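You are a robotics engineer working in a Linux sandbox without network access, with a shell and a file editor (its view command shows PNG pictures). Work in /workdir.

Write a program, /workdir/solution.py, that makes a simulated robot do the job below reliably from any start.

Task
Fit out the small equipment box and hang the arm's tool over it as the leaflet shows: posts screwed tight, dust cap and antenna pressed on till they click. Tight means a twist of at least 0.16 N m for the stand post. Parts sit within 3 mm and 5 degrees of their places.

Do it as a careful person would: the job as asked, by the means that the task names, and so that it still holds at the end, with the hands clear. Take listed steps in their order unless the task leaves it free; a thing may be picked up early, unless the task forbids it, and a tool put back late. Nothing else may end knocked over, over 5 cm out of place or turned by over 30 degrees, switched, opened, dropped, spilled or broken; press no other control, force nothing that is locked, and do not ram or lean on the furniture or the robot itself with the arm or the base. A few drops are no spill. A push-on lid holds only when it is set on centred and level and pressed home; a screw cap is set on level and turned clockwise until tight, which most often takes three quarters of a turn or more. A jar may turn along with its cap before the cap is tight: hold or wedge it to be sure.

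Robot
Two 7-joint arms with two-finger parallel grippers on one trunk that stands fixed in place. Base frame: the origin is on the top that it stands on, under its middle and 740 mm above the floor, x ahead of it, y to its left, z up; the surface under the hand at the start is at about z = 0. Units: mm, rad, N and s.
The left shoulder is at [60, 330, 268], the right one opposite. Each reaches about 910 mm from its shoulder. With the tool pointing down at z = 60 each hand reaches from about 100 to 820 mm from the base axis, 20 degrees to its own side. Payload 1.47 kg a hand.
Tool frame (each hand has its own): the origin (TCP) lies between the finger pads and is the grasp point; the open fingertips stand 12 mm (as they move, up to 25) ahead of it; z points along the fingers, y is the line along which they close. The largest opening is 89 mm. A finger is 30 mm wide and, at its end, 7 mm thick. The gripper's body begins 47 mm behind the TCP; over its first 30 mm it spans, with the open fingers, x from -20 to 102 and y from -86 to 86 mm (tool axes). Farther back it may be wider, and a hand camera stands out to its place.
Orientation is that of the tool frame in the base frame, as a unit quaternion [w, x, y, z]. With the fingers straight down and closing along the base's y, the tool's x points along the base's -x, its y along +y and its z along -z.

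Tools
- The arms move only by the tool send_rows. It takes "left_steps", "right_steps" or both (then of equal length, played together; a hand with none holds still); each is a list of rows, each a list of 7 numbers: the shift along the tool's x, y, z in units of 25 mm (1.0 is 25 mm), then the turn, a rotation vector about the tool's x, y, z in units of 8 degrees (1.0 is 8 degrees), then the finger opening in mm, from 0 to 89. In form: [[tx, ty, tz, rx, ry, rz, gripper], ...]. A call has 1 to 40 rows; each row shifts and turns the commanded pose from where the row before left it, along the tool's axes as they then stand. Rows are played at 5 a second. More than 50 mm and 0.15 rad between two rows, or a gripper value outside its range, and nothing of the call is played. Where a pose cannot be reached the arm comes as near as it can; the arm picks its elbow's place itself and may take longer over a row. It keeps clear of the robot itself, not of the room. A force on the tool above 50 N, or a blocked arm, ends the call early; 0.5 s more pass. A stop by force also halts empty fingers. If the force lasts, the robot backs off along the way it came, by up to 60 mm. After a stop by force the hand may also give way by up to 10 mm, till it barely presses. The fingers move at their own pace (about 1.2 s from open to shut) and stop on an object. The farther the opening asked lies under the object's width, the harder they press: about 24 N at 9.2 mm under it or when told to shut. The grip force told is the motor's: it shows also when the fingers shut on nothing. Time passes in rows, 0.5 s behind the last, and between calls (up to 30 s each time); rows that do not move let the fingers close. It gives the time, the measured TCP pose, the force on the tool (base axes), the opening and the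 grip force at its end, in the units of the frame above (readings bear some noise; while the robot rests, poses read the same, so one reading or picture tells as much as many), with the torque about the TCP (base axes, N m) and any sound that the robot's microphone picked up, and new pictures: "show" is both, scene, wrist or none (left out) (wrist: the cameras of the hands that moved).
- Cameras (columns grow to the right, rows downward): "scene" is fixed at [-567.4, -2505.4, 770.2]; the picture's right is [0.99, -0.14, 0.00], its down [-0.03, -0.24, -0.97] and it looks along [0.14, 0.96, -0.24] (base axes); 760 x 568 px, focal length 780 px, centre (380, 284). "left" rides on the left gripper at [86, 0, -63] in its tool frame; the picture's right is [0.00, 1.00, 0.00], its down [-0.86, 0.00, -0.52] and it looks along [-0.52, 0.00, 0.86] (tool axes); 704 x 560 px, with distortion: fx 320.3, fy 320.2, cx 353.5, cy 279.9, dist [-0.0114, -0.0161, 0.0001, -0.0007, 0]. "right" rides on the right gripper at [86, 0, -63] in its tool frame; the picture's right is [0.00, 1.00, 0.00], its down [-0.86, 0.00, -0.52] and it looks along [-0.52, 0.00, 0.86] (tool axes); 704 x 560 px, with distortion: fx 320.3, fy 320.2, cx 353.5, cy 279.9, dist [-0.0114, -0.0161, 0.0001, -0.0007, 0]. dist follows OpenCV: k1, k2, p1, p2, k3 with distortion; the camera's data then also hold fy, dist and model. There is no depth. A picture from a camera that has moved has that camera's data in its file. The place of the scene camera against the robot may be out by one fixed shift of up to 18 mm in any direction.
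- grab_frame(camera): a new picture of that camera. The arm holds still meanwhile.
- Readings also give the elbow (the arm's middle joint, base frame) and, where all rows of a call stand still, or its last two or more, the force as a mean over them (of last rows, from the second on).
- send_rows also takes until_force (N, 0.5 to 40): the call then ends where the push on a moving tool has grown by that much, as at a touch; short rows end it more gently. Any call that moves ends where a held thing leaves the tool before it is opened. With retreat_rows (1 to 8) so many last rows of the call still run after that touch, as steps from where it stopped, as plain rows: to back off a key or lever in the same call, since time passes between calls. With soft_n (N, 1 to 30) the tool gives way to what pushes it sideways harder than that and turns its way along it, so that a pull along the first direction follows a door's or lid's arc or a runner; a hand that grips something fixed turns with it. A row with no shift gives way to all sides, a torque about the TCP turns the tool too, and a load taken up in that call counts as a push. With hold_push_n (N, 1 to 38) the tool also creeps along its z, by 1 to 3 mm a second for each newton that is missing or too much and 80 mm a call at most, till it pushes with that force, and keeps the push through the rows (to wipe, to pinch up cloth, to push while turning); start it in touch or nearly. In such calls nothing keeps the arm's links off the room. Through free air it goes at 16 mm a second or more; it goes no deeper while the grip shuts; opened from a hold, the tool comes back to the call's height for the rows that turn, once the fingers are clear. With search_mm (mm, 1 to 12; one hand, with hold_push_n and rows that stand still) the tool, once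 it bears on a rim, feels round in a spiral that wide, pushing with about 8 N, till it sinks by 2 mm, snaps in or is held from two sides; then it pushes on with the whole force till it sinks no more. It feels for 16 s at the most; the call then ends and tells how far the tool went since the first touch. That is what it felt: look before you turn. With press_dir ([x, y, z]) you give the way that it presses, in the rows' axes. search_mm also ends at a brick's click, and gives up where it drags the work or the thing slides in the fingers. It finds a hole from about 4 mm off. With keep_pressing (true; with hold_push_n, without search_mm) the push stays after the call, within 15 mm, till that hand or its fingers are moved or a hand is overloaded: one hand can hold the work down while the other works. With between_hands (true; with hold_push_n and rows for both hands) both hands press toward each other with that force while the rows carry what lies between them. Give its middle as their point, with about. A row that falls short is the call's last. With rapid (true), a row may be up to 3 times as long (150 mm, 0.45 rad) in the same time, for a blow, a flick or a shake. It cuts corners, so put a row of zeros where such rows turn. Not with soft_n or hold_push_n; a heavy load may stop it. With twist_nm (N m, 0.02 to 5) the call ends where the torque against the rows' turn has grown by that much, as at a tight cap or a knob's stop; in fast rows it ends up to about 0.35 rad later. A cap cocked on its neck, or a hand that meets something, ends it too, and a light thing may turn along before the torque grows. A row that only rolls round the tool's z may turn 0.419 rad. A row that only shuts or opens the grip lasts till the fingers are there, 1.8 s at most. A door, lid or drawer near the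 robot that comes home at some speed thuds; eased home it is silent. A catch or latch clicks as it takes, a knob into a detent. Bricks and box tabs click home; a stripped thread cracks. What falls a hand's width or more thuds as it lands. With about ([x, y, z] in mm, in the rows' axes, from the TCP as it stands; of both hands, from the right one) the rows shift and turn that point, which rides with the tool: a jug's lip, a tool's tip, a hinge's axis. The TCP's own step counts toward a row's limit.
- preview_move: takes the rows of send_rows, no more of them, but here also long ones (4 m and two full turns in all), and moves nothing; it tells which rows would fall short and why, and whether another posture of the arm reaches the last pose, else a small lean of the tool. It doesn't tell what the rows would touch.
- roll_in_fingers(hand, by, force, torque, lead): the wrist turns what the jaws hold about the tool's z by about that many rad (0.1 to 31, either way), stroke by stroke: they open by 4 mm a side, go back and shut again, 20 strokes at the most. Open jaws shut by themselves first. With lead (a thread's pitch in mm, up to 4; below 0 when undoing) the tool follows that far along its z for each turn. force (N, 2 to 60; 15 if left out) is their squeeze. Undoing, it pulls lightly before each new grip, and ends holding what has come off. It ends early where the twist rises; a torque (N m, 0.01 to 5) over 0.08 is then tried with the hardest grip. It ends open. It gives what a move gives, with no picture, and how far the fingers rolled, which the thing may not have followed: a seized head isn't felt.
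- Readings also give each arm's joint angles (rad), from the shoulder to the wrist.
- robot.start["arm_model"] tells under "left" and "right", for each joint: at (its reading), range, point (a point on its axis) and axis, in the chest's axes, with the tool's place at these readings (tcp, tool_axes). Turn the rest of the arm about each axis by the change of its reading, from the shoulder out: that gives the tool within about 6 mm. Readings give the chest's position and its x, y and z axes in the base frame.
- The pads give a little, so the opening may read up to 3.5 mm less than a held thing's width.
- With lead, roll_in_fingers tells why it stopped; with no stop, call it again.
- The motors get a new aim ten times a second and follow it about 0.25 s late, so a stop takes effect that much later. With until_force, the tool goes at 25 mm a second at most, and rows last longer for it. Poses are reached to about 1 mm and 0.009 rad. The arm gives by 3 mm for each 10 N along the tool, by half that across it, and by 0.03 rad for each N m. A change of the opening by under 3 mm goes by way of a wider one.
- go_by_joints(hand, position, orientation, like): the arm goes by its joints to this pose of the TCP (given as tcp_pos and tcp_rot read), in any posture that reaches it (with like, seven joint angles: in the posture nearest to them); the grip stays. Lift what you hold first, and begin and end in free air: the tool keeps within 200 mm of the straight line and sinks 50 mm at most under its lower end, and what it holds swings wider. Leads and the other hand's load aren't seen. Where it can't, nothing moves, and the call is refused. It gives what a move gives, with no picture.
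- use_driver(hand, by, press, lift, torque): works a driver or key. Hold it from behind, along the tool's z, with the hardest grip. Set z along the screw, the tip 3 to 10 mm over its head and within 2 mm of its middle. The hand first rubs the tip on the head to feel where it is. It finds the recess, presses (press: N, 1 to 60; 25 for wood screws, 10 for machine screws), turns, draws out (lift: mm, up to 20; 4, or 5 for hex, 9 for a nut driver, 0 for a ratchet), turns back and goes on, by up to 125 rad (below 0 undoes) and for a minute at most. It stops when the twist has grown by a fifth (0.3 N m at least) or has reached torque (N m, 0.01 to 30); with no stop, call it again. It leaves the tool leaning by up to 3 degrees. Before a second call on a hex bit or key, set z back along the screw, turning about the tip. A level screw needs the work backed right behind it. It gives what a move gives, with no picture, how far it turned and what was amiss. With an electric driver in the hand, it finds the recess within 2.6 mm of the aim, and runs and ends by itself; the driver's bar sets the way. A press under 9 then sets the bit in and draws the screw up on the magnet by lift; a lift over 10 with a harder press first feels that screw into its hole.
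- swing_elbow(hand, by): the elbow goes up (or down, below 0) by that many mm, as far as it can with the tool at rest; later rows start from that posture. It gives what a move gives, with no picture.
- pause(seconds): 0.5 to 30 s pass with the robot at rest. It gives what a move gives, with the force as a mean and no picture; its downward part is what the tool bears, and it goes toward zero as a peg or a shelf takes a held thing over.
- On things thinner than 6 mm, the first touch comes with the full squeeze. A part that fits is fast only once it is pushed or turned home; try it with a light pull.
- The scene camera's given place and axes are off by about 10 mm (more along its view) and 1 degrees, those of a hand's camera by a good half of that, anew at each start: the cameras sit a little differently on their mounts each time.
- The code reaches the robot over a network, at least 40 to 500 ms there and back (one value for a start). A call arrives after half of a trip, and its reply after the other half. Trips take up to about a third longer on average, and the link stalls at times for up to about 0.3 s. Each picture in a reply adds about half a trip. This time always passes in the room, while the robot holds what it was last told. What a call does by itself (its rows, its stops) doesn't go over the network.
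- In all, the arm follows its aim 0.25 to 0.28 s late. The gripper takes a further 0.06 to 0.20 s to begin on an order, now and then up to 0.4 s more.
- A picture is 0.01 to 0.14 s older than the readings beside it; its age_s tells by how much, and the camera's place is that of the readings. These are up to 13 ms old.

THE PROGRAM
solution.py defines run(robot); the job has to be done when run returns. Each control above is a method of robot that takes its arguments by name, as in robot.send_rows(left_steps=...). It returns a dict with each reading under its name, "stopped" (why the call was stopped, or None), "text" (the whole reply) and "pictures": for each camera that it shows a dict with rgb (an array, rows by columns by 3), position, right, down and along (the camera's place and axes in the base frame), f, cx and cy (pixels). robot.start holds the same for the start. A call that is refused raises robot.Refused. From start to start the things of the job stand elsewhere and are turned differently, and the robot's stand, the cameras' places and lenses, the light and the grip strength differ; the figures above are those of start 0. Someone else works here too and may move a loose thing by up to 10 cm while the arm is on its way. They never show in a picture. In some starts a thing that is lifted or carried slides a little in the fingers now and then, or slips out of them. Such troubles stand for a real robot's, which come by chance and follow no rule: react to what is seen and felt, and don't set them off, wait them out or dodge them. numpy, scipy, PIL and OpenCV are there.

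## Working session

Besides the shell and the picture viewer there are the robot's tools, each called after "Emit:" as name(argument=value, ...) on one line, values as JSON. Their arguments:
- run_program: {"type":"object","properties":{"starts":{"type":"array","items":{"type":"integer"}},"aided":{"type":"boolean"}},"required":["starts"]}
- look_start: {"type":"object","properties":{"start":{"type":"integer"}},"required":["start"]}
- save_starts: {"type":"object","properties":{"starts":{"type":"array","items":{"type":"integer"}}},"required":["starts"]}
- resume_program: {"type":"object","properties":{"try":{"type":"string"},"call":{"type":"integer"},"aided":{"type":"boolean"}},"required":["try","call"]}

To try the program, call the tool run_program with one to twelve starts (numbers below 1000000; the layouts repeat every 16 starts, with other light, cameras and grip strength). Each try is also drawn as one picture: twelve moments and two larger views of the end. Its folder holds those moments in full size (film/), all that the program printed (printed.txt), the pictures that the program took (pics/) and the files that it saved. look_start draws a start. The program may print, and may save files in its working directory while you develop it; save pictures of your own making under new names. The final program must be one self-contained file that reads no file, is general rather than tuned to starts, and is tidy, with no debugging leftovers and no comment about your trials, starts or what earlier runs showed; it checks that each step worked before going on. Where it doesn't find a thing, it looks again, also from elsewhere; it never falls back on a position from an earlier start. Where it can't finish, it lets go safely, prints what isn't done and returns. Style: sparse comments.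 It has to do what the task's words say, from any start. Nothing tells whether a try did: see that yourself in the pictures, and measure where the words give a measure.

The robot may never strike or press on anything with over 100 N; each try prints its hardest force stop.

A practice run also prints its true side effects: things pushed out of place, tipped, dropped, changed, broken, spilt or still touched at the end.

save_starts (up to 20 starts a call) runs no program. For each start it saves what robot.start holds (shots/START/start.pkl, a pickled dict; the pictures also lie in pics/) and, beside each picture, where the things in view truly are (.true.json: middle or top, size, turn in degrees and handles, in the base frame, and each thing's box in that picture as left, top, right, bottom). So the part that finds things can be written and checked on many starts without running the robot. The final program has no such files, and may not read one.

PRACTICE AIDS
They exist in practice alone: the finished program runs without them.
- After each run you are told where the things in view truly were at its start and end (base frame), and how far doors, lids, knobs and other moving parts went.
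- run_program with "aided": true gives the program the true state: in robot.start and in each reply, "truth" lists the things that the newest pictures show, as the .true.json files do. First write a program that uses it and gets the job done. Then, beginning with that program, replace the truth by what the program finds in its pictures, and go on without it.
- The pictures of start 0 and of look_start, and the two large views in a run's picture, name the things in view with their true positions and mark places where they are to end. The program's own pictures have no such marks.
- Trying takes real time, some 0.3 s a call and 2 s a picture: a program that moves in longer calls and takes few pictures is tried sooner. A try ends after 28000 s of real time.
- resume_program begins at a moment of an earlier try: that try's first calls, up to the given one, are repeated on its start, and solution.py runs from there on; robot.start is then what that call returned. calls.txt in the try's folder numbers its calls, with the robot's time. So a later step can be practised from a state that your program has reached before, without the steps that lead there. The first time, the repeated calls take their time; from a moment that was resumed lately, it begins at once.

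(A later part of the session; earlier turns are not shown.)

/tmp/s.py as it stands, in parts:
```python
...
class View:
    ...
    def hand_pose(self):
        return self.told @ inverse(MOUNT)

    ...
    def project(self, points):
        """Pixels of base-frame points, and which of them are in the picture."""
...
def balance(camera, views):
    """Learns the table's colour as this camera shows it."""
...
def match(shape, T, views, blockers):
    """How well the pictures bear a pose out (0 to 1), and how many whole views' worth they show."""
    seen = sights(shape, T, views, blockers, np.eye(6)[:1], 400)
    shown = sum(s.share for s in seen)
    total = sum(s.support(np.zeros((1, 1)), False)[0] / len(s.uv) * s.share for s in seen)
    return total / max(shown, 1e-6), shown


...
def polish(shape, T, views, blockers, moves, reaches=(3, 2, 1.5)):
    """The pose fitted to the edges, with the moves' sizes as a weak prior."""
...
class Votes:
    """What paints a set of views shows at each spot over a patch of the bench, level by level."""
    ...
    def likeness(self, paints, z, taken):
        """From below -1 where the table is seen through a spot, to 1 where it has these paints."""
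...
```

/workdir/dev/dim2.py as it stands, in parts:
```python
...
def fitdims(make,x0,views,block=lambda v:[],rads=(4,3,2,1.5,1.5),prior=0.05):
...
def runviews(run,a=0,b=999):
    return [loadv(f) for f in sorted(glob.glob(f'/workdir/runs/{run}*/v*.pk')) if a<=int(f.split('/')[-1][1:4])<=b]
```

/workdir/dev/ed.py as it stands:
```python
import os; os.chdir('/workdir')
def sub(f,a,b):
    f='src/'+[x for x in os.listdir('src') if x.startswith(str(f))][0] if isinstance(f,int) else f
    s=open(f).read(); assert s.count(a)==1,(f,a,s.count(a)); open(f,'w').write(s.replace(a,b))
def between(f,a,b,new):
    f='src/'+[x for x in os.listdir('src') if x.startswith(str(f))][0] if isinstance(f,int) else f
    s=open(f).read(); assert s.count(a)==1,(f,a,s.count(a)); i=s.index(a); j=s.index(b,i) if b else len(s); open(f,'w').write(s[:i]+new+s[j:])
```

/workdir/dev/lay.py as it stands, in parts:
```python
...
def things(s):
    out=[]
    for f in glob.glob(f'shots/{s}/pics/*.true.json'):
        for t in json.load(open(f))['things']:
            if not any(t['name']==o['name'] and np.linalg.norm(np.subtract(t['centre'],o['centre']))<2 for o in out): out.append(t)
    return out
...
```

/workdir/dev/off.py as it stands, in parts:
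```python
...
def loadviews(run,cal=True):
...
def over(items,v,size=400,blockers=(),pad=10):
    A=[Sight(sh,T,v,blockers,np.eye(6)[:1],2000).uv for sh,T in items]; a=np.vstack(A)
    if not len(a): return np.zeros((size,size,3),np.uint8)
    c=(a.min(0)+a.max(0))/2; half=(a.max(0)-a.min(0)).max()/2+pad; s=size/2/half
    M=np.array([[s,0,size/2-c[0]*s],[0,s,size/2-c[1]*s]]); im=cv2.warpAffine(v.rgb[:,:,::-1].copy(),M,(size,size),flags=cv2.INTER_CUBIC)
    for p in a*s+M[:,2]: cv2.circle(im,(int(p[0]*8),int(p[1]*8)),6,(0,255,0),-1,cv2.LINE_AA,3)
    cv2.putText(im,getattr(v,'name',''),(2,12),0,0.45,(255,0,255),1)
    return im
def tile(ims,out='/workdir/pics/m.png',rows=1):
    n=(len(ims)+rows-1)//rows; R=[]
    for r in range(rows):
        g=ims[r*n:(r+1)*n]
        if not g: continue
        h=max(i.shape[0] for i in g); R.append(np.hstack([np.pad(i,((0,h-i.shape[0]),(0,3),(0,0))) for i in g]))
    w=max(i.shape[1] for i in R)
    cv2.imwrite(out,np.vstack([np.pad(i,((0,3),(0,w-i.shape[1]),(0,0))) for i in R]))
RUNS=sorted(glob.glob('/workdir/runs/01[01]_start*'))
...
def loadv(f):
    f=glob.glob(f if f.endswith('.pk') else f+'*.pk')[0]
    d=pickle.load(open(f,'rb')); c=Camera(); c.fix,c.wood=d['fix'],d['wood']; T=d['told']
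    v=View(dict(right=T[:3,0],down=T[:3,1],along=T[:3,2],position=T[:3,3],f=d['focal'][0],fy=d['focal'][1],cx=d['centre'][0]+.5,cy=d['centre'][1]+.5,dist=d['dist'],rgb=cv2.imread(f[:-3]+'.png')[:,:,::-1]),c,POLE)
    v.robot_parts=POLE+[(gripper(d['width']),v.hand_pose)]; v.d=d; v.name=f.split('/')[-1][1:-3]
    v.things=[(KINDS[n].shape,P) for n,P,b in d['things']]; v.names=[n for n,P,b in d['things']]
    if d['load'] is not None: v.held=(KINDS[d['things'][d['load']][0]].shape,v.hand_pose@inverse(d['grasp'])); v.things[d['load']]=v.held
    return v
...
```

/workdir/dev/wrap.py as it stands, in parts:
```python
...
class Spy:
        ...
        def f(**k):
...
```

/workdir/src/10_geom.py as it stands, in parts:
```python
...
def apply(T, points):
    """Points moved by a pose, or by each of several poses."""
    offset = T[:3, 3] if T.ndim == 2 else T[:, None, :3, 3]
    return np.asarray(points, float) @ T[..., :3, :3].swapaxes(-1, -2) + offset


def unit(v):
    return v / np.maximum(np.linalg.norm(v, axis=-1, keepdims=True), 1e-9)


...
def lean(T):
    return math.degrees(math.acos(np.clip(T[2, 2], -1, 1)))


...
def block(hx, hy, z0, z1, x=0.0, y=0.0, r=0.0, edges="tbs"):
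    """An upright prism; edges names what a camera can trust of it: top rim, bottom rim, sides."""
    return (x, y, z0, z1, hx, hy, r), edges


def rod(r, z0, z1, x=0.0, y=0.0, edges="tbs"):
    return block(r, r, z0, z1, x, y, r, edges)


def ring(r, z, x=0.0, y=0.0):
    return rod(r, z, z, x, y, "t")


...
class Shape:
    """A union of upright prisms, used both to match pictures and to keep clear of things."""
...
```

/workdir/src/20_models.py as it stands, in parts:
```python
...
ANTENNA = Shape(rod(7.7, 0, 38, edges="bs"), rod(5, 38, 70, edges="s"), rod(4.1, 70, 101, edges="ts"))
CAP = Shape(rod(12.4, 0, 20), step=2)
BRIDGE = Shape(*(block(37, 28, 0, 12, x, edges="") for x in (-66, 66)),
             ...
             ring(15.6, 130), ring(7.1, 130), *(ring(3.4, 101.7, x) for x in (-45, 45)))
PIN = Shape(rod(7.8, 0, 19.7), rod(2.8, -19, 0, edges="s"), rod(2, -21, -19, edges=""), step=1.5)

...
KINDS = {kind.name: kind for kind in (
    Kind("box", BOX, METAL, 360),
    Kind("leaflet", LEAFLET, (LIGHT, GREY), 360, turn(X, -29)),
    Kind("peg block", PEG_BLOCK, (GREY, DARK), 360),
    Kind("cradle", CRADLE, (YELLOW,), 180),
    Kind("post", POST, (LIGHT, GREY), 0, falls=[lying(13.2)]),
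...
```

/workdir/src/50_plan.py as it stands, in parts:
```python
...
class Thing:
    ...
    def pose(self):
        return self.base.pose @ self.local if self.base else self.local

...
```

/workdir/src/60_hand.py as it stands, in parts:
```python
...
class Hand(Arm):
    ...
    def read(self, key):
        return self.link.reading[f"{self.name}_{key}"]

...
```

View /workdir/pics/m.png

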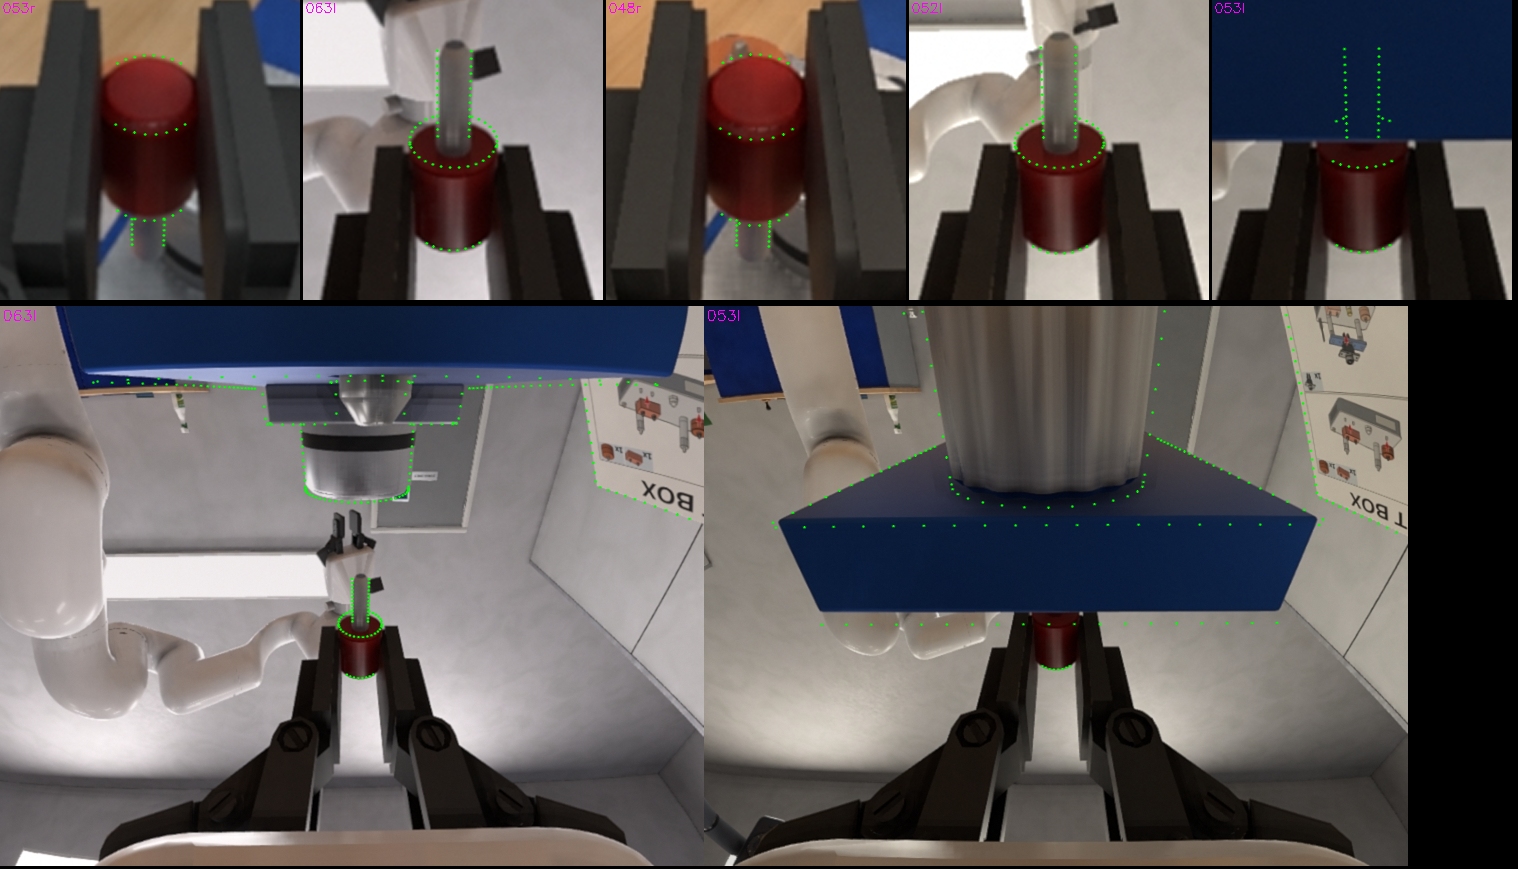

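```bash
cd /workdir && sed -n '/carry cap (203/,/carry bridge/p' runs/017_start1/log.txt | cut -c1-150 | grep -v "go_b" | head -48; cat dev/dim2.py; cat > /tmp/a.py <<'E'
exec(open('/workdir/dev/off.py').read())
ims=[]
for run in RUNS:
    V,truth=loadviews(run); V=list(V.values())
    for c in {id(v.camera):v.camera for v in V}.values(): balance(c,[v for v in V if v.camera is c])
    vt=Votes(V,((-200,-900),(900,900))); l=vt.likeness((),0,[])
    m=(l<-1).astype(np.uint8); m=cv2.morphologyEx(m,cv2.MORPH_OPEN,np.ones((7,7)))
    p=vt.spots[m>0].astype(np.float32); print(run[-2:],np.round(np.hstack(cv2.minAreaRect(p))), p.min(0),p.max(0))
    ims.append(cv2.resize(np.dstack([np.clip(-l/1.5*255,0,255).astype(np.uint8)]*2+[m*255])[::-1,::-1],None,fx=.6,fy=.6))
tile(ims,rows=4)
E
python /tmp/a.py
```

```text
+ carry cap (203 232.1 0) y0 l0 right tilt 15 w25 cost 2.0+0.7+0.6   #167 cpu 115
. #168 send r t451 (452.9 -217.4 230.9) F(0.3 0.1 0.1) w35.0 
- 035r refit cap 0.71 by (0.3 -0.3 0) true(-0.4 0.2 0)
. #174 send r t459 (214.2 219.8 71.7) F(0.7 0.6 0.4) w35.0 
. #175 send r t461 (210.3 223.5 48.2) F(0.4 -0.4 -0.1) w35.0 
. #176 send r t462 (207.1 229.8 30.1) F(0.8 -0.1 0.3) w35.0 
. #177 send r t464 (207.1 229 29.8) F(0 -0.6 0.3) w0.1 
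. #178 send r t465 (207.1 229 29.8) F(-0.4 0.2 -0.4) w34.8 
. #179 send r t467 (222.2 215.2 106.9) F(-0.6 0.7 -0.7) w34.8 
! TROUBLE Trouble the fingers did not close well on the cap
. #180 send r t470 (221 216.1 166) F(-0.6 -0.2 -0.8) w34.8 
! locate cap [0.82] (271 261.4 0) y0 l0  true(0 -0.4 0) 0s
+ carry cap (271 261.4 0) y0 l0 right tilt 0 w25 cost 0.0+5.2+1.0   #194 cpu 118
. #195 send r t493 (390.3 -519.5 399.7) F(-0.6 -0.5 0.9) w34.8 
- 040r refit cap 0.75 by (-0.2 -0.4 0) true(0.2 0.1 0)
. #201 send r t505 (270.6 261.4 71.8) F(0.2 0.4 0.1) w34.8 
. #202 send r t506 (271.3 260 46.6) F(-0.7 0.2 -0.3) w34.8 
. #203 send r t508 (271.5 260.9 28.4) F(-0.5 0.9 0.6) w34.8 
. #204 send r t509 (271.3 260.8 28.5) F(-0.7 -0.6 0.1) w24.3 
. #205 send r t512 (272 261.7 88.6) F(0.5 -0.3 -0.5) w24.3 
! 041r inhand 0.60 (was -0.09) (0.1 -0.5 -3.8)/6.4 true(0.3 -0.7 -0.6) tilt1
. 041r confirm box True by (0.1 0 0) true(0.5 0.2 0) y-90
. #210 send r t519 (303.3 -80.6 139.2) F(0.8 -0.8 -0.1) w24.3 
- 042r inhand 0.56 (was 0.56) (0 0 0)/-0.0 true(0.7 -0.3 -0.6) tilt7
. 042r confirm box True by (0.1 0 0) true(0.4 0.2 0) y-90
. #212 send r t521 (303.1 -80.7 132.1) F(-0.4 0.5 -0.1) w24.3 
. #213 send r t522 (301.6 -80.7 127.2) F(0.4 -0.1 -0.9) w24.3 
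- #214 send r t524 (302.8 -80.3 115.4) F(-0.4 2.4 1.8) w24.3  TOUCH
- #215 send r t525 (302.9 -79.7 114.1) F(-1.9 1.2 9.1) w24.3 {'hold_push_n': 9}
- #216 send r t526 (303 -79.6 114.1) F(-2.6 -0.5 9.8) w24.3 {'hold_push_n': 10}
- #217 send r t528 (303.1 -79.6 113.9) F(-4.6 0 13.6) w24.3 {'hold_push_n': 16}
. #218 send r t529 (302.9 -79.6 113.9) F(-1.1 -0.6 13.5) w24.3 
- #219 send r t530 (302.5 -80 112.8) F(-5 -2.7 20.5) w24.3 {'hold_push_n': 22} heard: snap
. #220 send r t531 (302.5 -80 112.7) F(-0.9 -0.9 18.9) w24.3 
. #221 send r t533 (302.5 -80 112.7) F(0.3 -0.3 0.8) w32.9 
. #222 send r t535 (304 -72.7 184) F(0.1 0.1 0.3) w32.9 
- 043r seated cap True 0.81 (0.3 0.9 0) true(0.1 -0.6 0)
. STEP 6 after call #223
+ carry bridge (345.1 153 0) y-2 l0 right tilt 0 w56 cost 3.0+1.6+0.2   #223 cpu 120
exec(open('/workdir/dev/off.py').read())
MV=np.eye(6)[:1]
def model_pts(items,v,block):
    U,N=[np.zeros((0,2))],[np.zeros((0,2))];S=[]
    for k,(sh,T) in enumerate(items):
        s=Sight(sh,T,v,block(v)+[o for j,o in enumerate(items) if j!=k],MV,3000); S.append(s)
        if len(s.uv): U.append(s.uv); N.append(s.normal)
    return np.vstack(U),np.vstack(N),S
def fitdims(make,x0,views,block=lambda v:[],rads=(4,3,2,1.5,1.5),prior=0.05):
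    names=list(x0); x=np.array([x0[k] for k in names],float); xs=x.copy()
    mk=lambda x,v: make(v,**dict(zip(names,x)))
    for rad in rads:
        obs=[]
        for v in views:
            a,n,S=model_pts(mk(x,v),v,block)
            if len(a)<5: obs.append(None); continue
            off,w=np.hstack([s.offsets(rad) for s in S if len(s.uv)]); k=w>0.3
            obs.append(((a+n*off[:,None])[k],n[k]) if k.sum() else None)
        def res(x):
            out=[]
            for v,ob in zip(views,obs):
                if ob is None: continue
                o,n=ob; a,m,_=model_pts(mk(x,v),v,block); d=np.linalg.norm(o[:,None]-a[None],axis=2)+8*(1-np.abs(n@m.T)); j=d.argmin(1)
                out.append(np.clip(((o-a[j])*m[j]).sum(1)*np.sign((m[j]*n).sum(1)),-6,6))
            return np.concatenate(out+[(x-xs)*prior])
        r=res(x); J=np.stack([(res(x+0.02*e)-r)/0.02 for e in np.eye(len(x))],1); bad=np.abs(J).max(1)>25
        dx=0*x
        for it in range(5):
            w=1/(1+((r+J@dx)/(0.3*rad))**2)*~bad; dx=-np.linalg.solve(J.T@(J*w[:,None]),J.T@(w*r))
        x=x+dx
    print({k:round(float(a),2) for k,a in zip(names,x)},'med',np.median(abs(res(x))).round(2))
    return lambda v: mk(x,v)
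def runviews(run,a=0,b=999):
    return [loadv(f) for f in sorted(glob.glob(f'/workdir/runs/{run}*/v*.pk')) if a<=int(f.split('/')[-1][1:4])<=b]
16 [ 326.  -90.  844. 1212.    0.] [ -96. -696.] [748. 516.]
17 [ 326.  -90. 1212.  844.   90.] [ -96. -696.] [748. 516.]
18 [ 324.   58. 1212.  840.   90.] [ -96. -548.] [744. 664.]
19 [ 326.  -90. 1212.  844.   90.] [ -96. -696.] [748. 516.]
20 [ 324.  110. 1212.  840.   90.] [ -96. -496.] [744. 716.]
21 [ 324.  110. 1212.  840.   90.] [ -96. -496.] [744. 716.]
22 [ 224.   10. 1212.  840.   90.] [-196. -596.] [644. 616.]
23 [ 326.   10. 1212.  844.   90.] [ -96. -596.] [748. 616.]
24 [ 324.   10. 1212.  840.   90.] [ -96. -596.] [744. 616.]
25 [ 324. -188. 1208.  840.   90.] [ -96. -792.] [744. 416.]
26 [ 324.   10. 1212.  840.   90.] [ -96. -596.] [744. 616.]
27 [ 276.  -40. 1216.  840.   90.] [-144. -648.] [696. 568.]
28 [ 326.   10.  844. 1212.   -0.] [ -96. -596.] [748. 616.]
29 [ 381.  132. 1222.  844.   45.] [-200. -584.] [896. 844.]
30 [ 324.   10.  840. 1212.    0.] [ -96. -596.] [744. 616.]
31 [ 324.   62. 1212.  840.   90.] [ -96. -544.] [744. 668.]
```

View /workdir/pics/m.png

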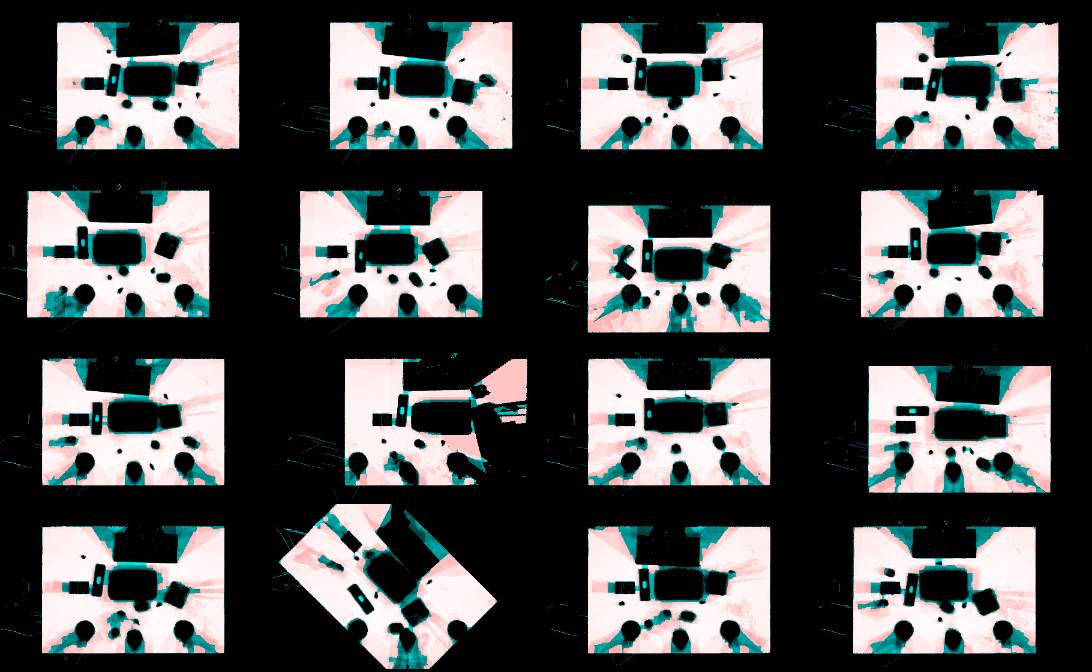

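```bash
cd /workdir && cat > /tmp/a.py <<'E'
exec(open('/workdir/dev/dim2.py').read())
V=[v for r in ('013','015','017') for v in runviews(r) if v.d['load'] is not None]
def byname(n): return [v for v in V if v.names[v.d['load']]==n]
for v in V:
    n=v.names[v.d['load']]; m=apply(v.held[1],v.held[0].middle); tr=[t for t in v.d['truth'] or [] if t['name'].endswith(n)]
    if tr:
        t=min(tr,key=lambda t:np.linalg.norm(t['centre']-m)); e=(t['centre']-m)@v.hand_pose[:3,:3]
        print(v.name,n,np.round(e,1),t['tilt'],round(lean(v.held[1])),f"{match(*v.held,[v],[])[0]:.2f}",end=' | ')
print()
P=[loadv('/workdir/runs/'+f) for f in ('017_start1/v053r','017_start1/v063l','017_start2/v048r','017_start2/v052l')]
mk=fitdims(lambda v,r,z1,z0,rs,rt:[(Shape(rod(r,z0,z1),rod(rs,-19,z0,edges='s'),step=1.5),v.held[1])],dict(r=7.8,z1=19.7,z0=0,rs=2.8,rt=7),P)
c=loadv('/workdir/runs/017_start1/v041r'); c2=loadv('/workdir/runs/017_start1/v042r')
tile([over(mk(v),v,350,pad=15) for v in P]+[over([v.held],v,350,pad=25) for v in [c,c2]+byname('cap')[-2:]],rows=2)
E
python /tmp/a.py
```

```text
007r post [0.3 0.3 2.6] 0 0 0.60 | 008r post [1.5 0.3 3.1] 0 0 0.58 | 011r post [0.5 0.4 0.7] 1 0 0.64 | 012r post [-0.1  0.2  0.8] 1 0 0.66 | 002l round nest [-0.8 -0.3 -0.1] 0 0 0.19 | 003l round nest [ 0.1 -0.4 -0.1] 0 0 0.20 | 011r oblong nest [-0.5  0.2  1.2] 0 0 0.38 | 012r oblong nest [-0.  -0.1  1. ] 0 0 0.36 | 015r antenna [ 1.   0.7 -0. ] 0 0 0.59 | 016r antenna [0.8 0.2 0. ] 0 0 0.58 | 019r cap [ 0.6  0.  -0.4] 0 0 0.37 | 020r cap [ 0.2  0.  -0.2] 0 0 0.34 | 028r bridge [-1.   0.3 -1. ] 0 0 0.52 | 029r bridge [-1.   0.4 -1.5] 0 0 0.52 | 032l tool [ 3.3 -0.3  0.3] 0 0 0.10 | 033l tool [3.3 0.3 0.8] 0 0 0.09 | 036r pin [ 1.   0.2 -2. ] 0 0 0.45 | 037r pin [ 1.4 -0.2 -1.6] 0 0 0.44 | 016r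 post [-0.1  0.5  0.4] 1 0 0.52 | 017r post [-0.1  0.2 -0.7] 1 0 0.55 | 020r post [-0.2  0.8  0.3] 0 0 0.52 | 021r post [-0.4  0.6  0.8] 0 0 0.59 | 024l round nest [ 0.7 -0.6 -0.3] 0 0 0.39 | 025l round nest [ 1.3 -0.2  0.3] 0 0 0.51 | 028r oblong nest [ 1.  -0.7  5. ] 1 0 0.19 | 029r oblong nest [ 0.4  0.  -0.6] 0 0 0.54 | 032r antenna [ 0.8  0.6 -1. ] 0 0 0.57 | 033r antenna [0.6 0.  1.2] 1 0 0.69 | 041r cap [-0.6 -0.1 -3.2] 1 0 -0.09 | 042r cap [-0.1  0.7  0.6] 7 0 0.56 | 045r bridge [ 0.  -0.1  1. ] 1 0 0.71 | 046r bridge [-0.6 -0.1 -0.6] 0 0 0.84 | 049l tool [ 1.4  0.3 -0.5] 0 0 0.52 | 050l tool [ 0.7  0.3 -0.5] 0 0 0.50 | 053r pin [-0.4  0.4 -1. ] 0 0 0.48 | 054r pin [ 2.9 -0.3 -3.3] 0 0 0.61 | 057r pin [0.4 0.3 0.3] 90 90 0.65 | 060r pin [0.1 0.1 0.5] 90 90 0.58 | 063l pin [-1.5  0.3  1.1] 0 0 0.39 | 068l pin [ 2.1  0.2 -3. ] 90 90 0.64 | 016r post [-0.4  0.2  0.4] 0 0 0.51 | 017r post [-0.1  0.2  1.4] 0 0 0.59 | 020l post [-0.7 -0.2 -0. ] 0 0 0.47 | 021l post [-1.1 -0.1  1.2] 0 0 0.57 | 024l round nest [-0.9  0.1  0.1] 0 0 0.38 | 025l round nest [-0.4 -0.1  0.5] 0 0 0.44 | 028r oblong nest [ 1.1 -0.   0.3] 0 0 0.49 | 029r oblong nest [ 1.   0.2 -0.4] 0 0 0.61 | 032l antenna [-0.9  0.5  0.7] 0 0 0.48 | 033l antenna [-1.4 -0.  -0.6] 0 0 0.56 | 036r cap [0.2 0.5 0.1] 0 0 0.38 | 037r cap [ 0.1 -0.4  0.3] 7 0 0.47 | 040l bridge [-1.  -0.2 -0.9] 0 0 0.35 | 041l bridge [-0.5 -0.3  0.5] 1 0 0.65 | 044l tool [ 1.5 -0.3 -1.1] 1 0 0.42 | 045l tool [ 2.1 -0.3 -1. ] 1 0 0.58 | 048r pin [-0.3 -0.4 -0.5] 0 0 0.41 | 049r pin [ 3.2 -0.3 -2.6] 0 0 0.48 | 052l pin [-0.4 -0.1 -1.2] 0 0 0.36 | 053l pin [ 2.8 -0.5 -3.7] 0 0 0.19 | 
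{'r': 8.03, 'z1': 19.16, 'z0': 1.43, 'rs': 3.13, 'rt': 7.0} med 0.37
```

View /workdir/pics/m.png

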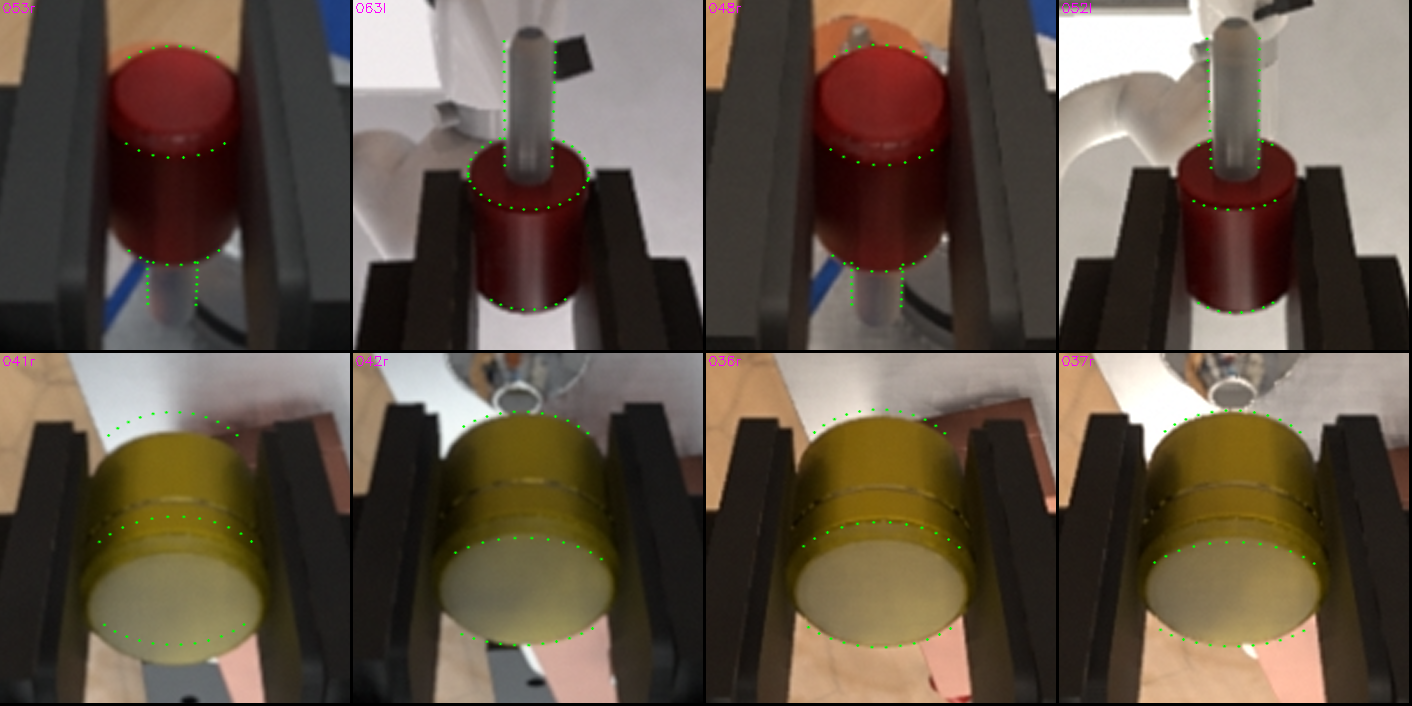

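```bash
cd /workdir && cat > /tmp/a.py <<'E'
exec(open('/workdir/dev/dim2.py').read())
R=[runviews(r) for r in ('015_start1','017_start1','017_start2')]
def close(name,most=190):
    out=[]
    for V in R:
        for i,v in enumerate(V):
            for k,n in enumerate(v.names):
                if n==name and v.things[k][1] is not None:
                    sh,T=v.things[k]; m=apply(T,sh.middle)
                    tr=[t for t in v.d['truth'] or [] if t['name'].endswith(name) and np.linalg.norm(t['centre']-m)<1.8 and abs(t['tilt']-lean(T))<2]
                    if tr and np.linalg.norm(m-v.eye)<most and v.project(m)[1]:
                        import copy; w=copy.copy(v); w.T=T; w.others=[t for j,t in enumerate(v.things) if j!=k and t[1] is not None]
                        if match(sh,T,[w],w.others)[1]>.3: out.append(w)
    return out
def run(name,make,x0):
    V=close(name); x=dict(x0); print(name,[v.name for v in V])
    for it in range(3):
        sh=make(**x)
        for v in V:
            r=unit(apply(v.T,sh.middle)-v.eye); a=unit(np.cross(r,v.pose[:3,0])); b=np.cross(r,a)
            v.T=polish(sh,v.T,[v],v.others,np.c_[[a,b],np.zeros((2,3))]*.6)
        import io,contextlib; f=io.StringIO()
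        with contextlib.redirect_stdout(f): mk=fitdims(lambda v,**k:[(make(**k),v.T)],x,V,lambda v:v.others,rads=(2,1.5,1.5),prior=.3)
        s=f.getvalue(); x=eval(s[:s.index('}')+1])
    print(s,[round(float(match(make(**x),v.T,[v],v.others)[0]),2) for v in V])
    return [over(mk(v),v,230,v.others,pad=12) for v in V[:12]]
a=run('cap',lambda r,zs,rt,zt,zg:Shape(rod(r,0,zs,edges='bs'),rod(rt,zs,zt,edges='t'),ring(r,zg),step=1.5),dict(r=12.4,zs=18.5,rt=11,zt=20,zg=12))
b=run('pin',lambda r,z0,zs,rt,zt,rs:Shape(rod(r,z0,zs,edges='bs'),rod(rt,zs,zt,edges='t'),rod(rs,-19,z0,edges='s'),step=1.5),dict(r=8,z0=.5,zs=18.5,rt=6.8,zt=19.7,rs=3))
z=np.zeros((230,230,3),np.uint8); tile((a+[z]*12)[:6]+(b+[z]*12)[:12],rows=3)
E
python /tmp/a.py
```

```text
cap ['018r', '019r', '020r', '035r', '040r', '043r', '027r', '035r', '036r', '038r']
{'r': 12.37, 'zs': 18.5, 'rt': 11.13, 'zt': 20.05, 'zg': 12.68} med 0.24
 [0.67, 0.63, 0.61, 0.68, 0.64, 0.68, 0.63, 0.62, 0.54, 0.67]
pin ['035r', '039r', '029r', '052r', '053r', '055r', '056r', '057r', '059r', '060r', '061r', '062l', '047r', '048r', '051l', '052l']
{'r': 7.77, 'z0': 0.2, 'zs': 18.69, 'rt': 6.62, 'zt': 19.96, 'rs': 2.82} med 0.24
 [0.67, 0.67, 0.74, 0.67, 0.57, 0.74, 0.58, 0.63, 0.69, 0.74, 0.69, 0.73, 0.62, 0.6, 0.71, 0.72]
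```

View /workdir/pics/m.png

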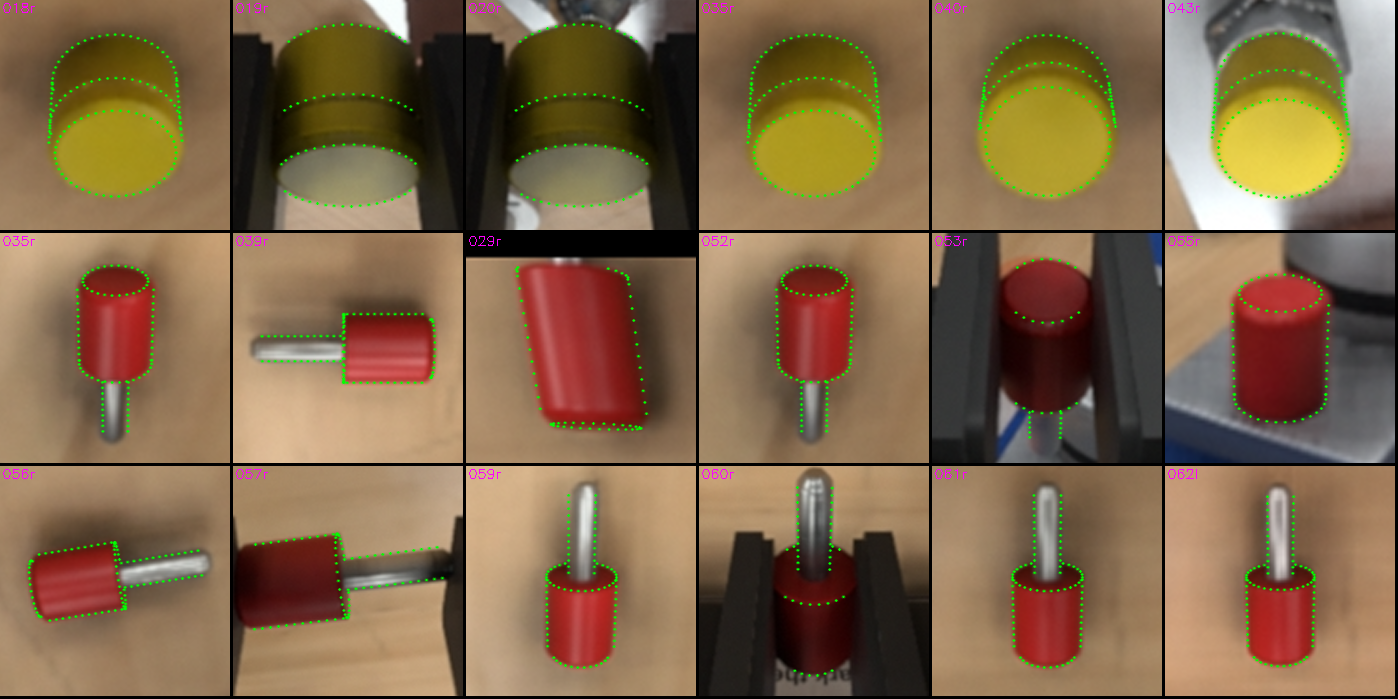

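```bash
cd /workdir && python - <<'E'
exec(open('dev/ed.py').read())
sub(20,"CAP = Shape(rod(12.4, 0, 20), step=2)","CAP = Shape(rod(12.4, 0, 18.5, edges=\"bs\"), rod(11.1, 18.5, 20, edges=\"t\"), ring(12.4, 12.7), step=2)")
sub(20,'PIN = Shape(rod(7.8, 0, 19.7), rod(2.8, -19, 0, edges="s"), rod(2, -21, -19, edges=""), step=1.5)',
 'PIN = Shape(rod(7.8, 0, 18.7, edges="bs"), rod(6.6, 18.7, 20, edges="t"),\n            rod(2.8, -19, 0, edges="s"), rod(2, -21, -19, edges=""), step=1.5)')
E
cat > /tmp/a.py <<'E'
exec(open('/workdir/dev/off.py').read())
ims=[]
for f in '1/v016r 1/v024l 1/v029r 1/v032r 1/v049l 2/v020l 2/v024l 2/v028r 2/v032l 2/v044l'.split():
    v=loadv('/workdir/runs/017_start'+f); sh,T=v.held
    r=unit(apply(T,sh.middle)-v.eye); a=unit(np.cross(r,v.pose[:3,0])); b=np.cross(r,a)
    T=polish(sh,T,[v],[],np.c_[[a,b],np.zeros((2,3))]*.6); ims.append(over([(sh,T)],v,330,pad=14))
tile(ims,rows=2)
E
python /tmp/a.py
```

```text
(no output)
```

View /workdir/pics/m.png

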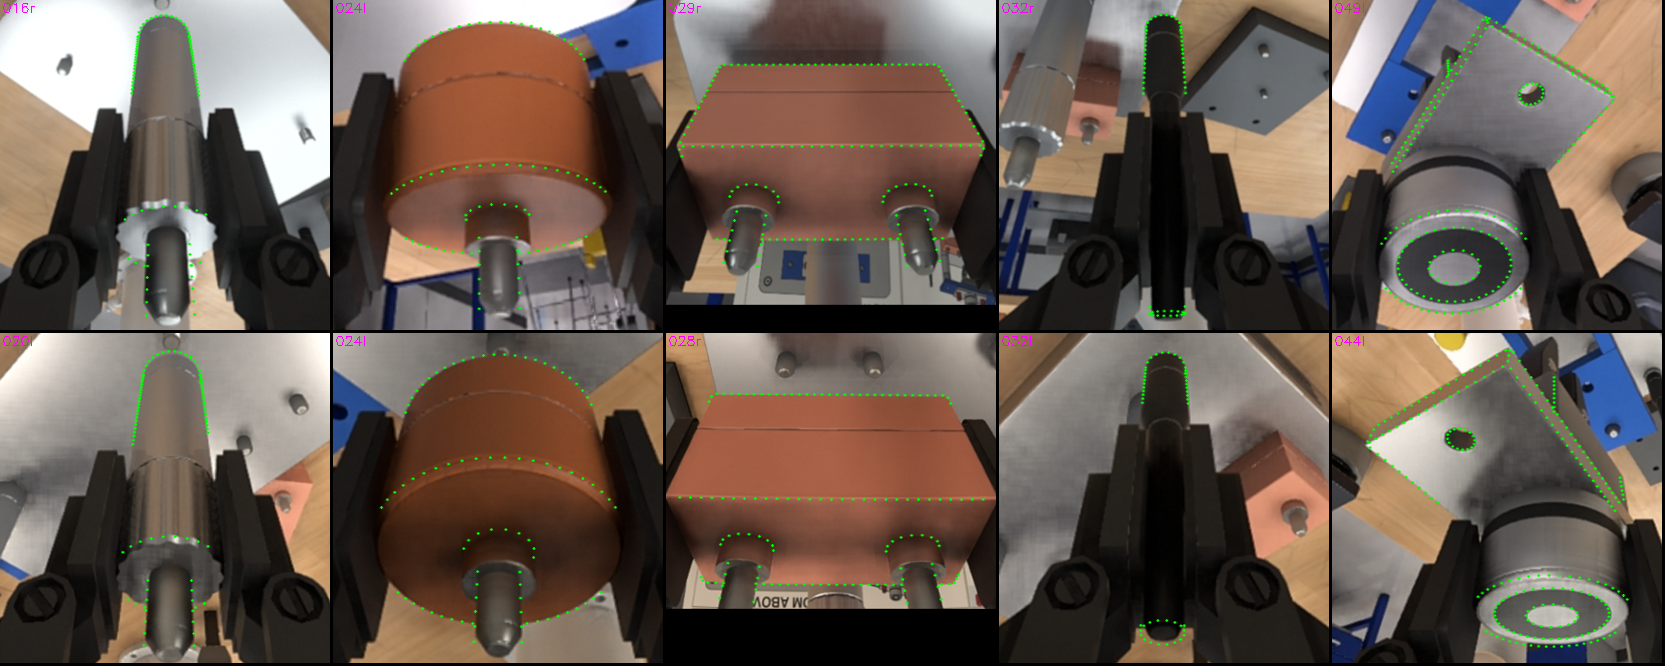

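```bash
cd /workdir && cat > dev/dim3.py <<'E'
exec(open('/workdir/dev/dim2.py').read())
import io,contextlib,copy
R=[runviews(r) for r in ('015_start1','017_start1','017_start2')]
def close(name,most=220):
    out=[]
    for V in R:
        for i,v in enumerate(V):
            for k,n in enumerate(v.names):
                if n==name and v.things[k][1] is not None:
                    sh,T=v.things[k]; m=apply(T,sh.middle)
                    tr=[t for t in v.d['truth'] or [] if t['name'].endswith(name) and np.linalg.norm(t['centre']-m)<1.9 and abs(t['tilt']-lean(T))<2]
                    if tr and np.linalg.norm(m-v.eye)<most and v.project(m)[1]:
                        w=copy.copy(v); w.T=T; w.others=[t for j,t in enumerate(v.things) if j!=k and t[1] is not None]
                        if match(sh,T,[w],w.others)[1]>.3: out.append(w)
    out.sort(key=lambda v:np.linalg.norm(v.T[:3,3]-v.eye)); return out[:14]
def run(name,make,x0):
    V=close(name); x=dict(x0); print(name,len(V),[round(float(match(KINDS[name].shape,v.T,[v],v.others)[0]),2) for v in V])
    for it in range(3):
        sh=make(**x)
        for v in V:
            r=unit(apply(v.T,sh.middle)-v.eye); a=unit(np.cross(r,v.pose[:3,0])); b=np.cross(r,a)
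            v.T=polish(sh,v.T,[v],v.others,np.c_[[a,b],np.zeros((2,3))]*.4)
        f=io.StringIO()
        with contextlib.redirect_stdout(f): mk=fitdims(lambda v,**k:[(make(**k),v.T)],x,V,lambda v:v.others,rads=(3-it/2,1.5),prior=.3)
        s=f.getvalue(); x=eval(s[:s.index('}')+1])
    print(s,[round(float(match(make(**x),v.T,[v],v.others)[0]),2) for v in V])
    return [over(mk(v),v,260,v.others,pad=12) for v in (V[0],V[len(V)//2],V[-1])]
E
cat > /tmp/a.py <<'E'
exec(open('/workdir/dev/dim3.py').read())
a=run('round nest',lambda r,zs,rt,zt,zg,rb,zb,rp:Shape(rod(r,0,zs,edges='bs'),rod(rt,zs,zt,edges='t'),ring(r,zg),rod(rb,zt,zb,edges='ts'),rod(rp,zb,51,edges='s')),dict(r=25,zs=34,rt=23.5,zt=35.5,zg=15,rb=7,zb=41,rp=4))
a+=run('oblong nest',lambda hx,hy,zt,zg,rb,zb,rp,px:Shape(block(hx,hy,0,zt),block(hx,hy,zg,zg,edges='t'),*(rod(rb,zt,zb,x,edges='ts') for x in (-px,px)),*(rod(rp,zb,51,x,edges='s') for x in (-px,px))),dict(hx=38.3,hy=22.3,zt=36,zg=14,rb=7,zb=41,rp=4,px=22))
a+=run('post',lambda r,zk,r2,zt,rp:Shape(rod(r,0,zk,edges='bs'),rod(r2,zk,zt,edges='tbs'),rod(rp,zt,119,edges='s')),dict(r=13,zk=69,r2=13.3,zt=105.5,rp=5))
a+=run('antenna',lambda r0,z0,r1,r2,z2:Shape(rod(r0,0,z0,edges='bs'),rod(r1,z0,70,edges='s'),rod(r2,70,z2,edges='ts')),dict(r0=7.7,z0=38,r1=5,r2=3.8,z2=101))
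a+=run('tool',lambda r,zs,rt,zt,r2,r3,hx,hy,zf,rh,xh:Shape(block(27.7, 16.8, 60, 94.4, edges="s"),block(hx,hy,94.4,zf),rod(r,zf,zs,edges='s'),rod(rt,zs,zt,edges='t'),ring(r2,zt),ring(r3,zt),*(ring(rh,zf,x) for x in (-xh,xh))),dict(r=21.6,zs=128,rt=20,zt=130,r2=15.6,r3=7.1,hx=56,hy=22,zf=101.7,rh=3.4,xh=45))
tile(a,rows=3)
E
python /tmp/a.py
```

```text
round nest 14 [0.18, 0.46, 0.54, 0.44, 0.38, 0.2, 0.19, 0.51, 0.39, 0.49, 0.22, 0.76, 0.8, 0.76]
{'r': 24.91, 'zs': 34.0, 'rt': 23.34, 'zt': 35.6, 'zg': 15.13, 'rb': 6.9, 'zb': 41.5, 'rp': 3.96} med 0.26
 [0.25, 0.47, 0.53, 0.64, 0.64, 0.19, 0.18, 0.71, 0.69, 0.52, 0.25, 0.49, 0.56, 0.51]
oblong nest 13 [0.49, 0.61, 0.54, 0.36, 0.38, 0.61, 0.74, 0.61, 0.4, 0.34, 0.67, 0.73, 0.71]
{'hx': 38.29, 'hy': 22.27, 'zt': 35.71, 'zg': 14.44, 'rb': 6.88, 'zb': 41.78, 'rp': 3.91, 'px': 22.0} med 0.26
 [0.72, 0.72, 0.58, 0.46, 0.49, 0.68, 0.74, 0.66, 0.73, 0.31, 0.71, 0.71, 0.59]
post 14 [0.72, 0.31, 0.22, 0.63, 0.59, 0.51, 0.12, 0.59, 0.52, 0.71, 0.52, 0.55, 0.08, 0.03]
{'r': 12.93, 'zk': 69.9, 'r2': 13.51, 'zt': 105.6, 'rp': 5.48} med 0.22
 [0.69, 0.45, 0.62, 0.61, 0.55, 0.64, 0.12, 0.62, 0.65, 0.61, 0.63, 0.58, 0.05, 0.04]
antenna 13 [0.69, 0.57, 0.59, 0.58, 0.48, 0.56, 0.63, 0.74, 0.75, 0.63, 0.65, 0.63, 0.64]
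{'r0': 7.73, 'z0': 38.0, 'r1': 4.72, 'r2': 4.04, 'z2': 101.02} med 0.24
 [0.69, 0.59, 0.62, 0.61, 0.5, 0.55, 0.73, 0.77, 0.78, 0.71, 0.68, 0.73, 0.75]
tool 5 [0.13, 0.52, 0.5, 0.67, 0.75]
{'r': 21.6, 'zs': 128.0, 'rt': 20.42, 'zt': 130.56, 'r2': 15.87, 'r3': 7.07, 'hx': 56.14, 'hy': 22.06, 'zf': 102.16, 'rh': 3.62, 'xh': 45.33} med 0.22
 [0.69, 0.71, 0.7, 0.79, 0.82]
```

View /workdir/pics/m.png

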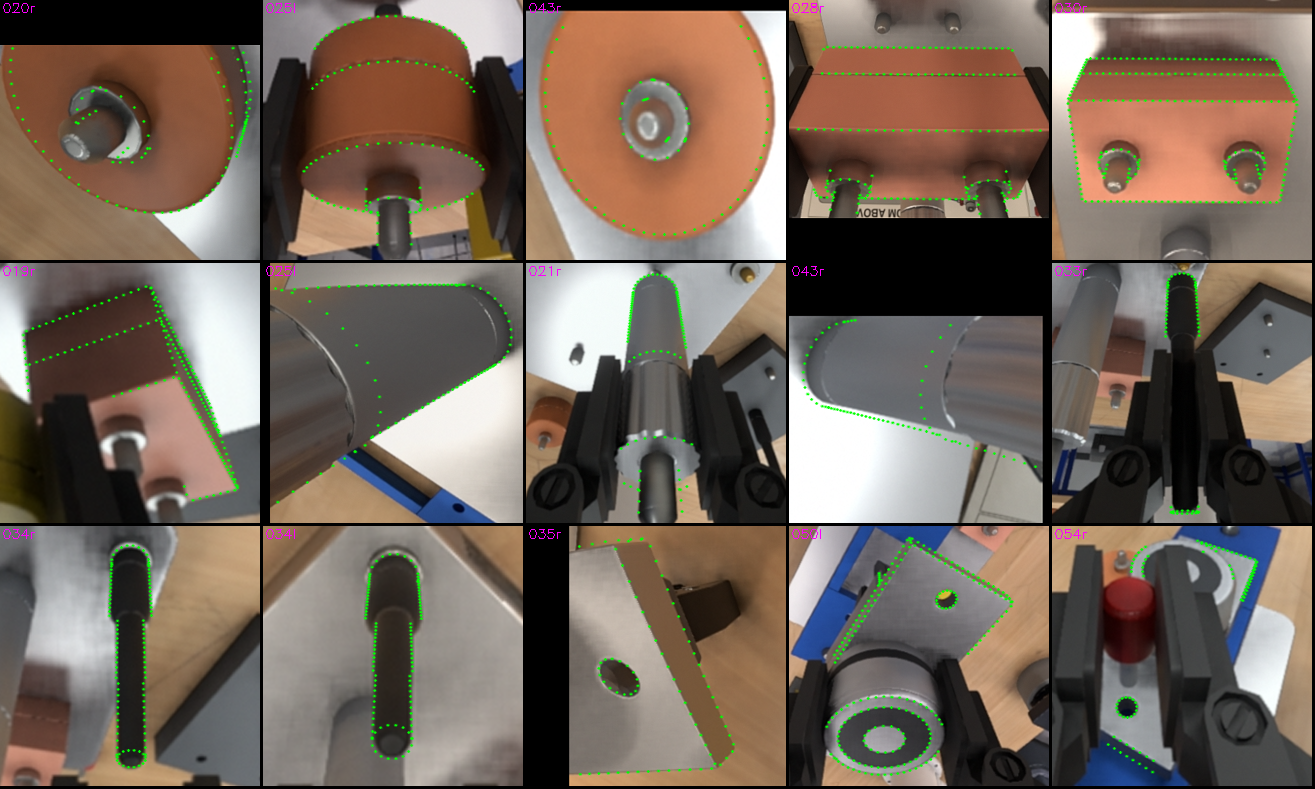

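```bash
cd /workdir && cat > /tmp/a.py <<'E'
exec(open('/workdir/dev/dim3.py').read())
a=run('post',lambda r,zk,r2,zt,rp:Shape(rod(r,0,zk,edges='bs'),rod(r2,zk,zt,edges='tbs'),rod(rp,zt,119,edges='s')),dict(r=13,zk=75.5,r2=13.4,zt=105.5,rp=5))
a+=run('antenna',lambda r0,z0,r1,z2,r2,z3,zg:Shape(rod(r0,0,z0,edges='bs'),ring(r0,zg),rod(r1,z0,z2,edges='s'),rod(r2,z2,z3,edges='t')),dict(r0=7.7,z0=38,r1=4.7,z2=99,r2=3.2,z3=101.5,zg=12))
a+=run('round nest',lambda r,zs,zg,rb,zb,rp:Shape(rod(r,0,zs),ring(r,zg),rod(rb,zs,zb,edges='ts'),rod(rp,zb,51,edges='s')),dict(r=24.9,zs=34.3,zg=15.1,rb=6.9,zb=41.5,rp=4))
tile(a[:6],rows=1)
E
python /tmp/a.py
```

```text
post 14 [0.72, 0.31, 0.22, 0.63, 0.59, 0.51, 0.12, 0.59, 0.52, 0.71, 0.52, 0.55, 0.08, 0.03]
{'r': 12.94, 'zk': 75.61, 'r2': 13.51, 'zt': 105.58, 'rp': 5.47} med 0.23
 [0.75, 0.61, 0.67, 0.67, 0.59, 0.68, 0.11, 0.63, 0.68, 0.67, 0.66, 0.59, 0.05, 0.04]
antenna 13 [0.69, 0.57, 0.59, 0.58, 0.48, 0.56, 0.63, 0.74, 0.75, 0.63, 0.65, 0.63, 0.64]
{'r0': 7.74, 'z0': 38.0, 'r1': 4.39, 'z2': 99.0, 'r2': 3.28, 'z3': 101.51, 'zg': 11.81} med 0.27
 [0.67, 0.63, 0.71, 0.69, 0.59, 0.63, 0.67, 0.71, 0.73, 0.64, 0.67, 0.7, 0.71]
round nest 14 [0.18, 0.46, 0.54, 0.44, 0.38, 0.2, 0.19, 0.51, 0.39, 0.49, 0.22, 0.76, 0.8, 0.76]
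{'r': 24.95, 'zs': 34.34, 'zg': 15.21, 'rb': 6.85, 'zb': 41.89, 'rp': 3.93} med 0.24
 [0.18, 0.85, 0.87, 0.56, 0.54, 0.26, 0.25, 0.58, 0.56, 0.78, 0.24, 0.88, 0.9, 0.9]
```

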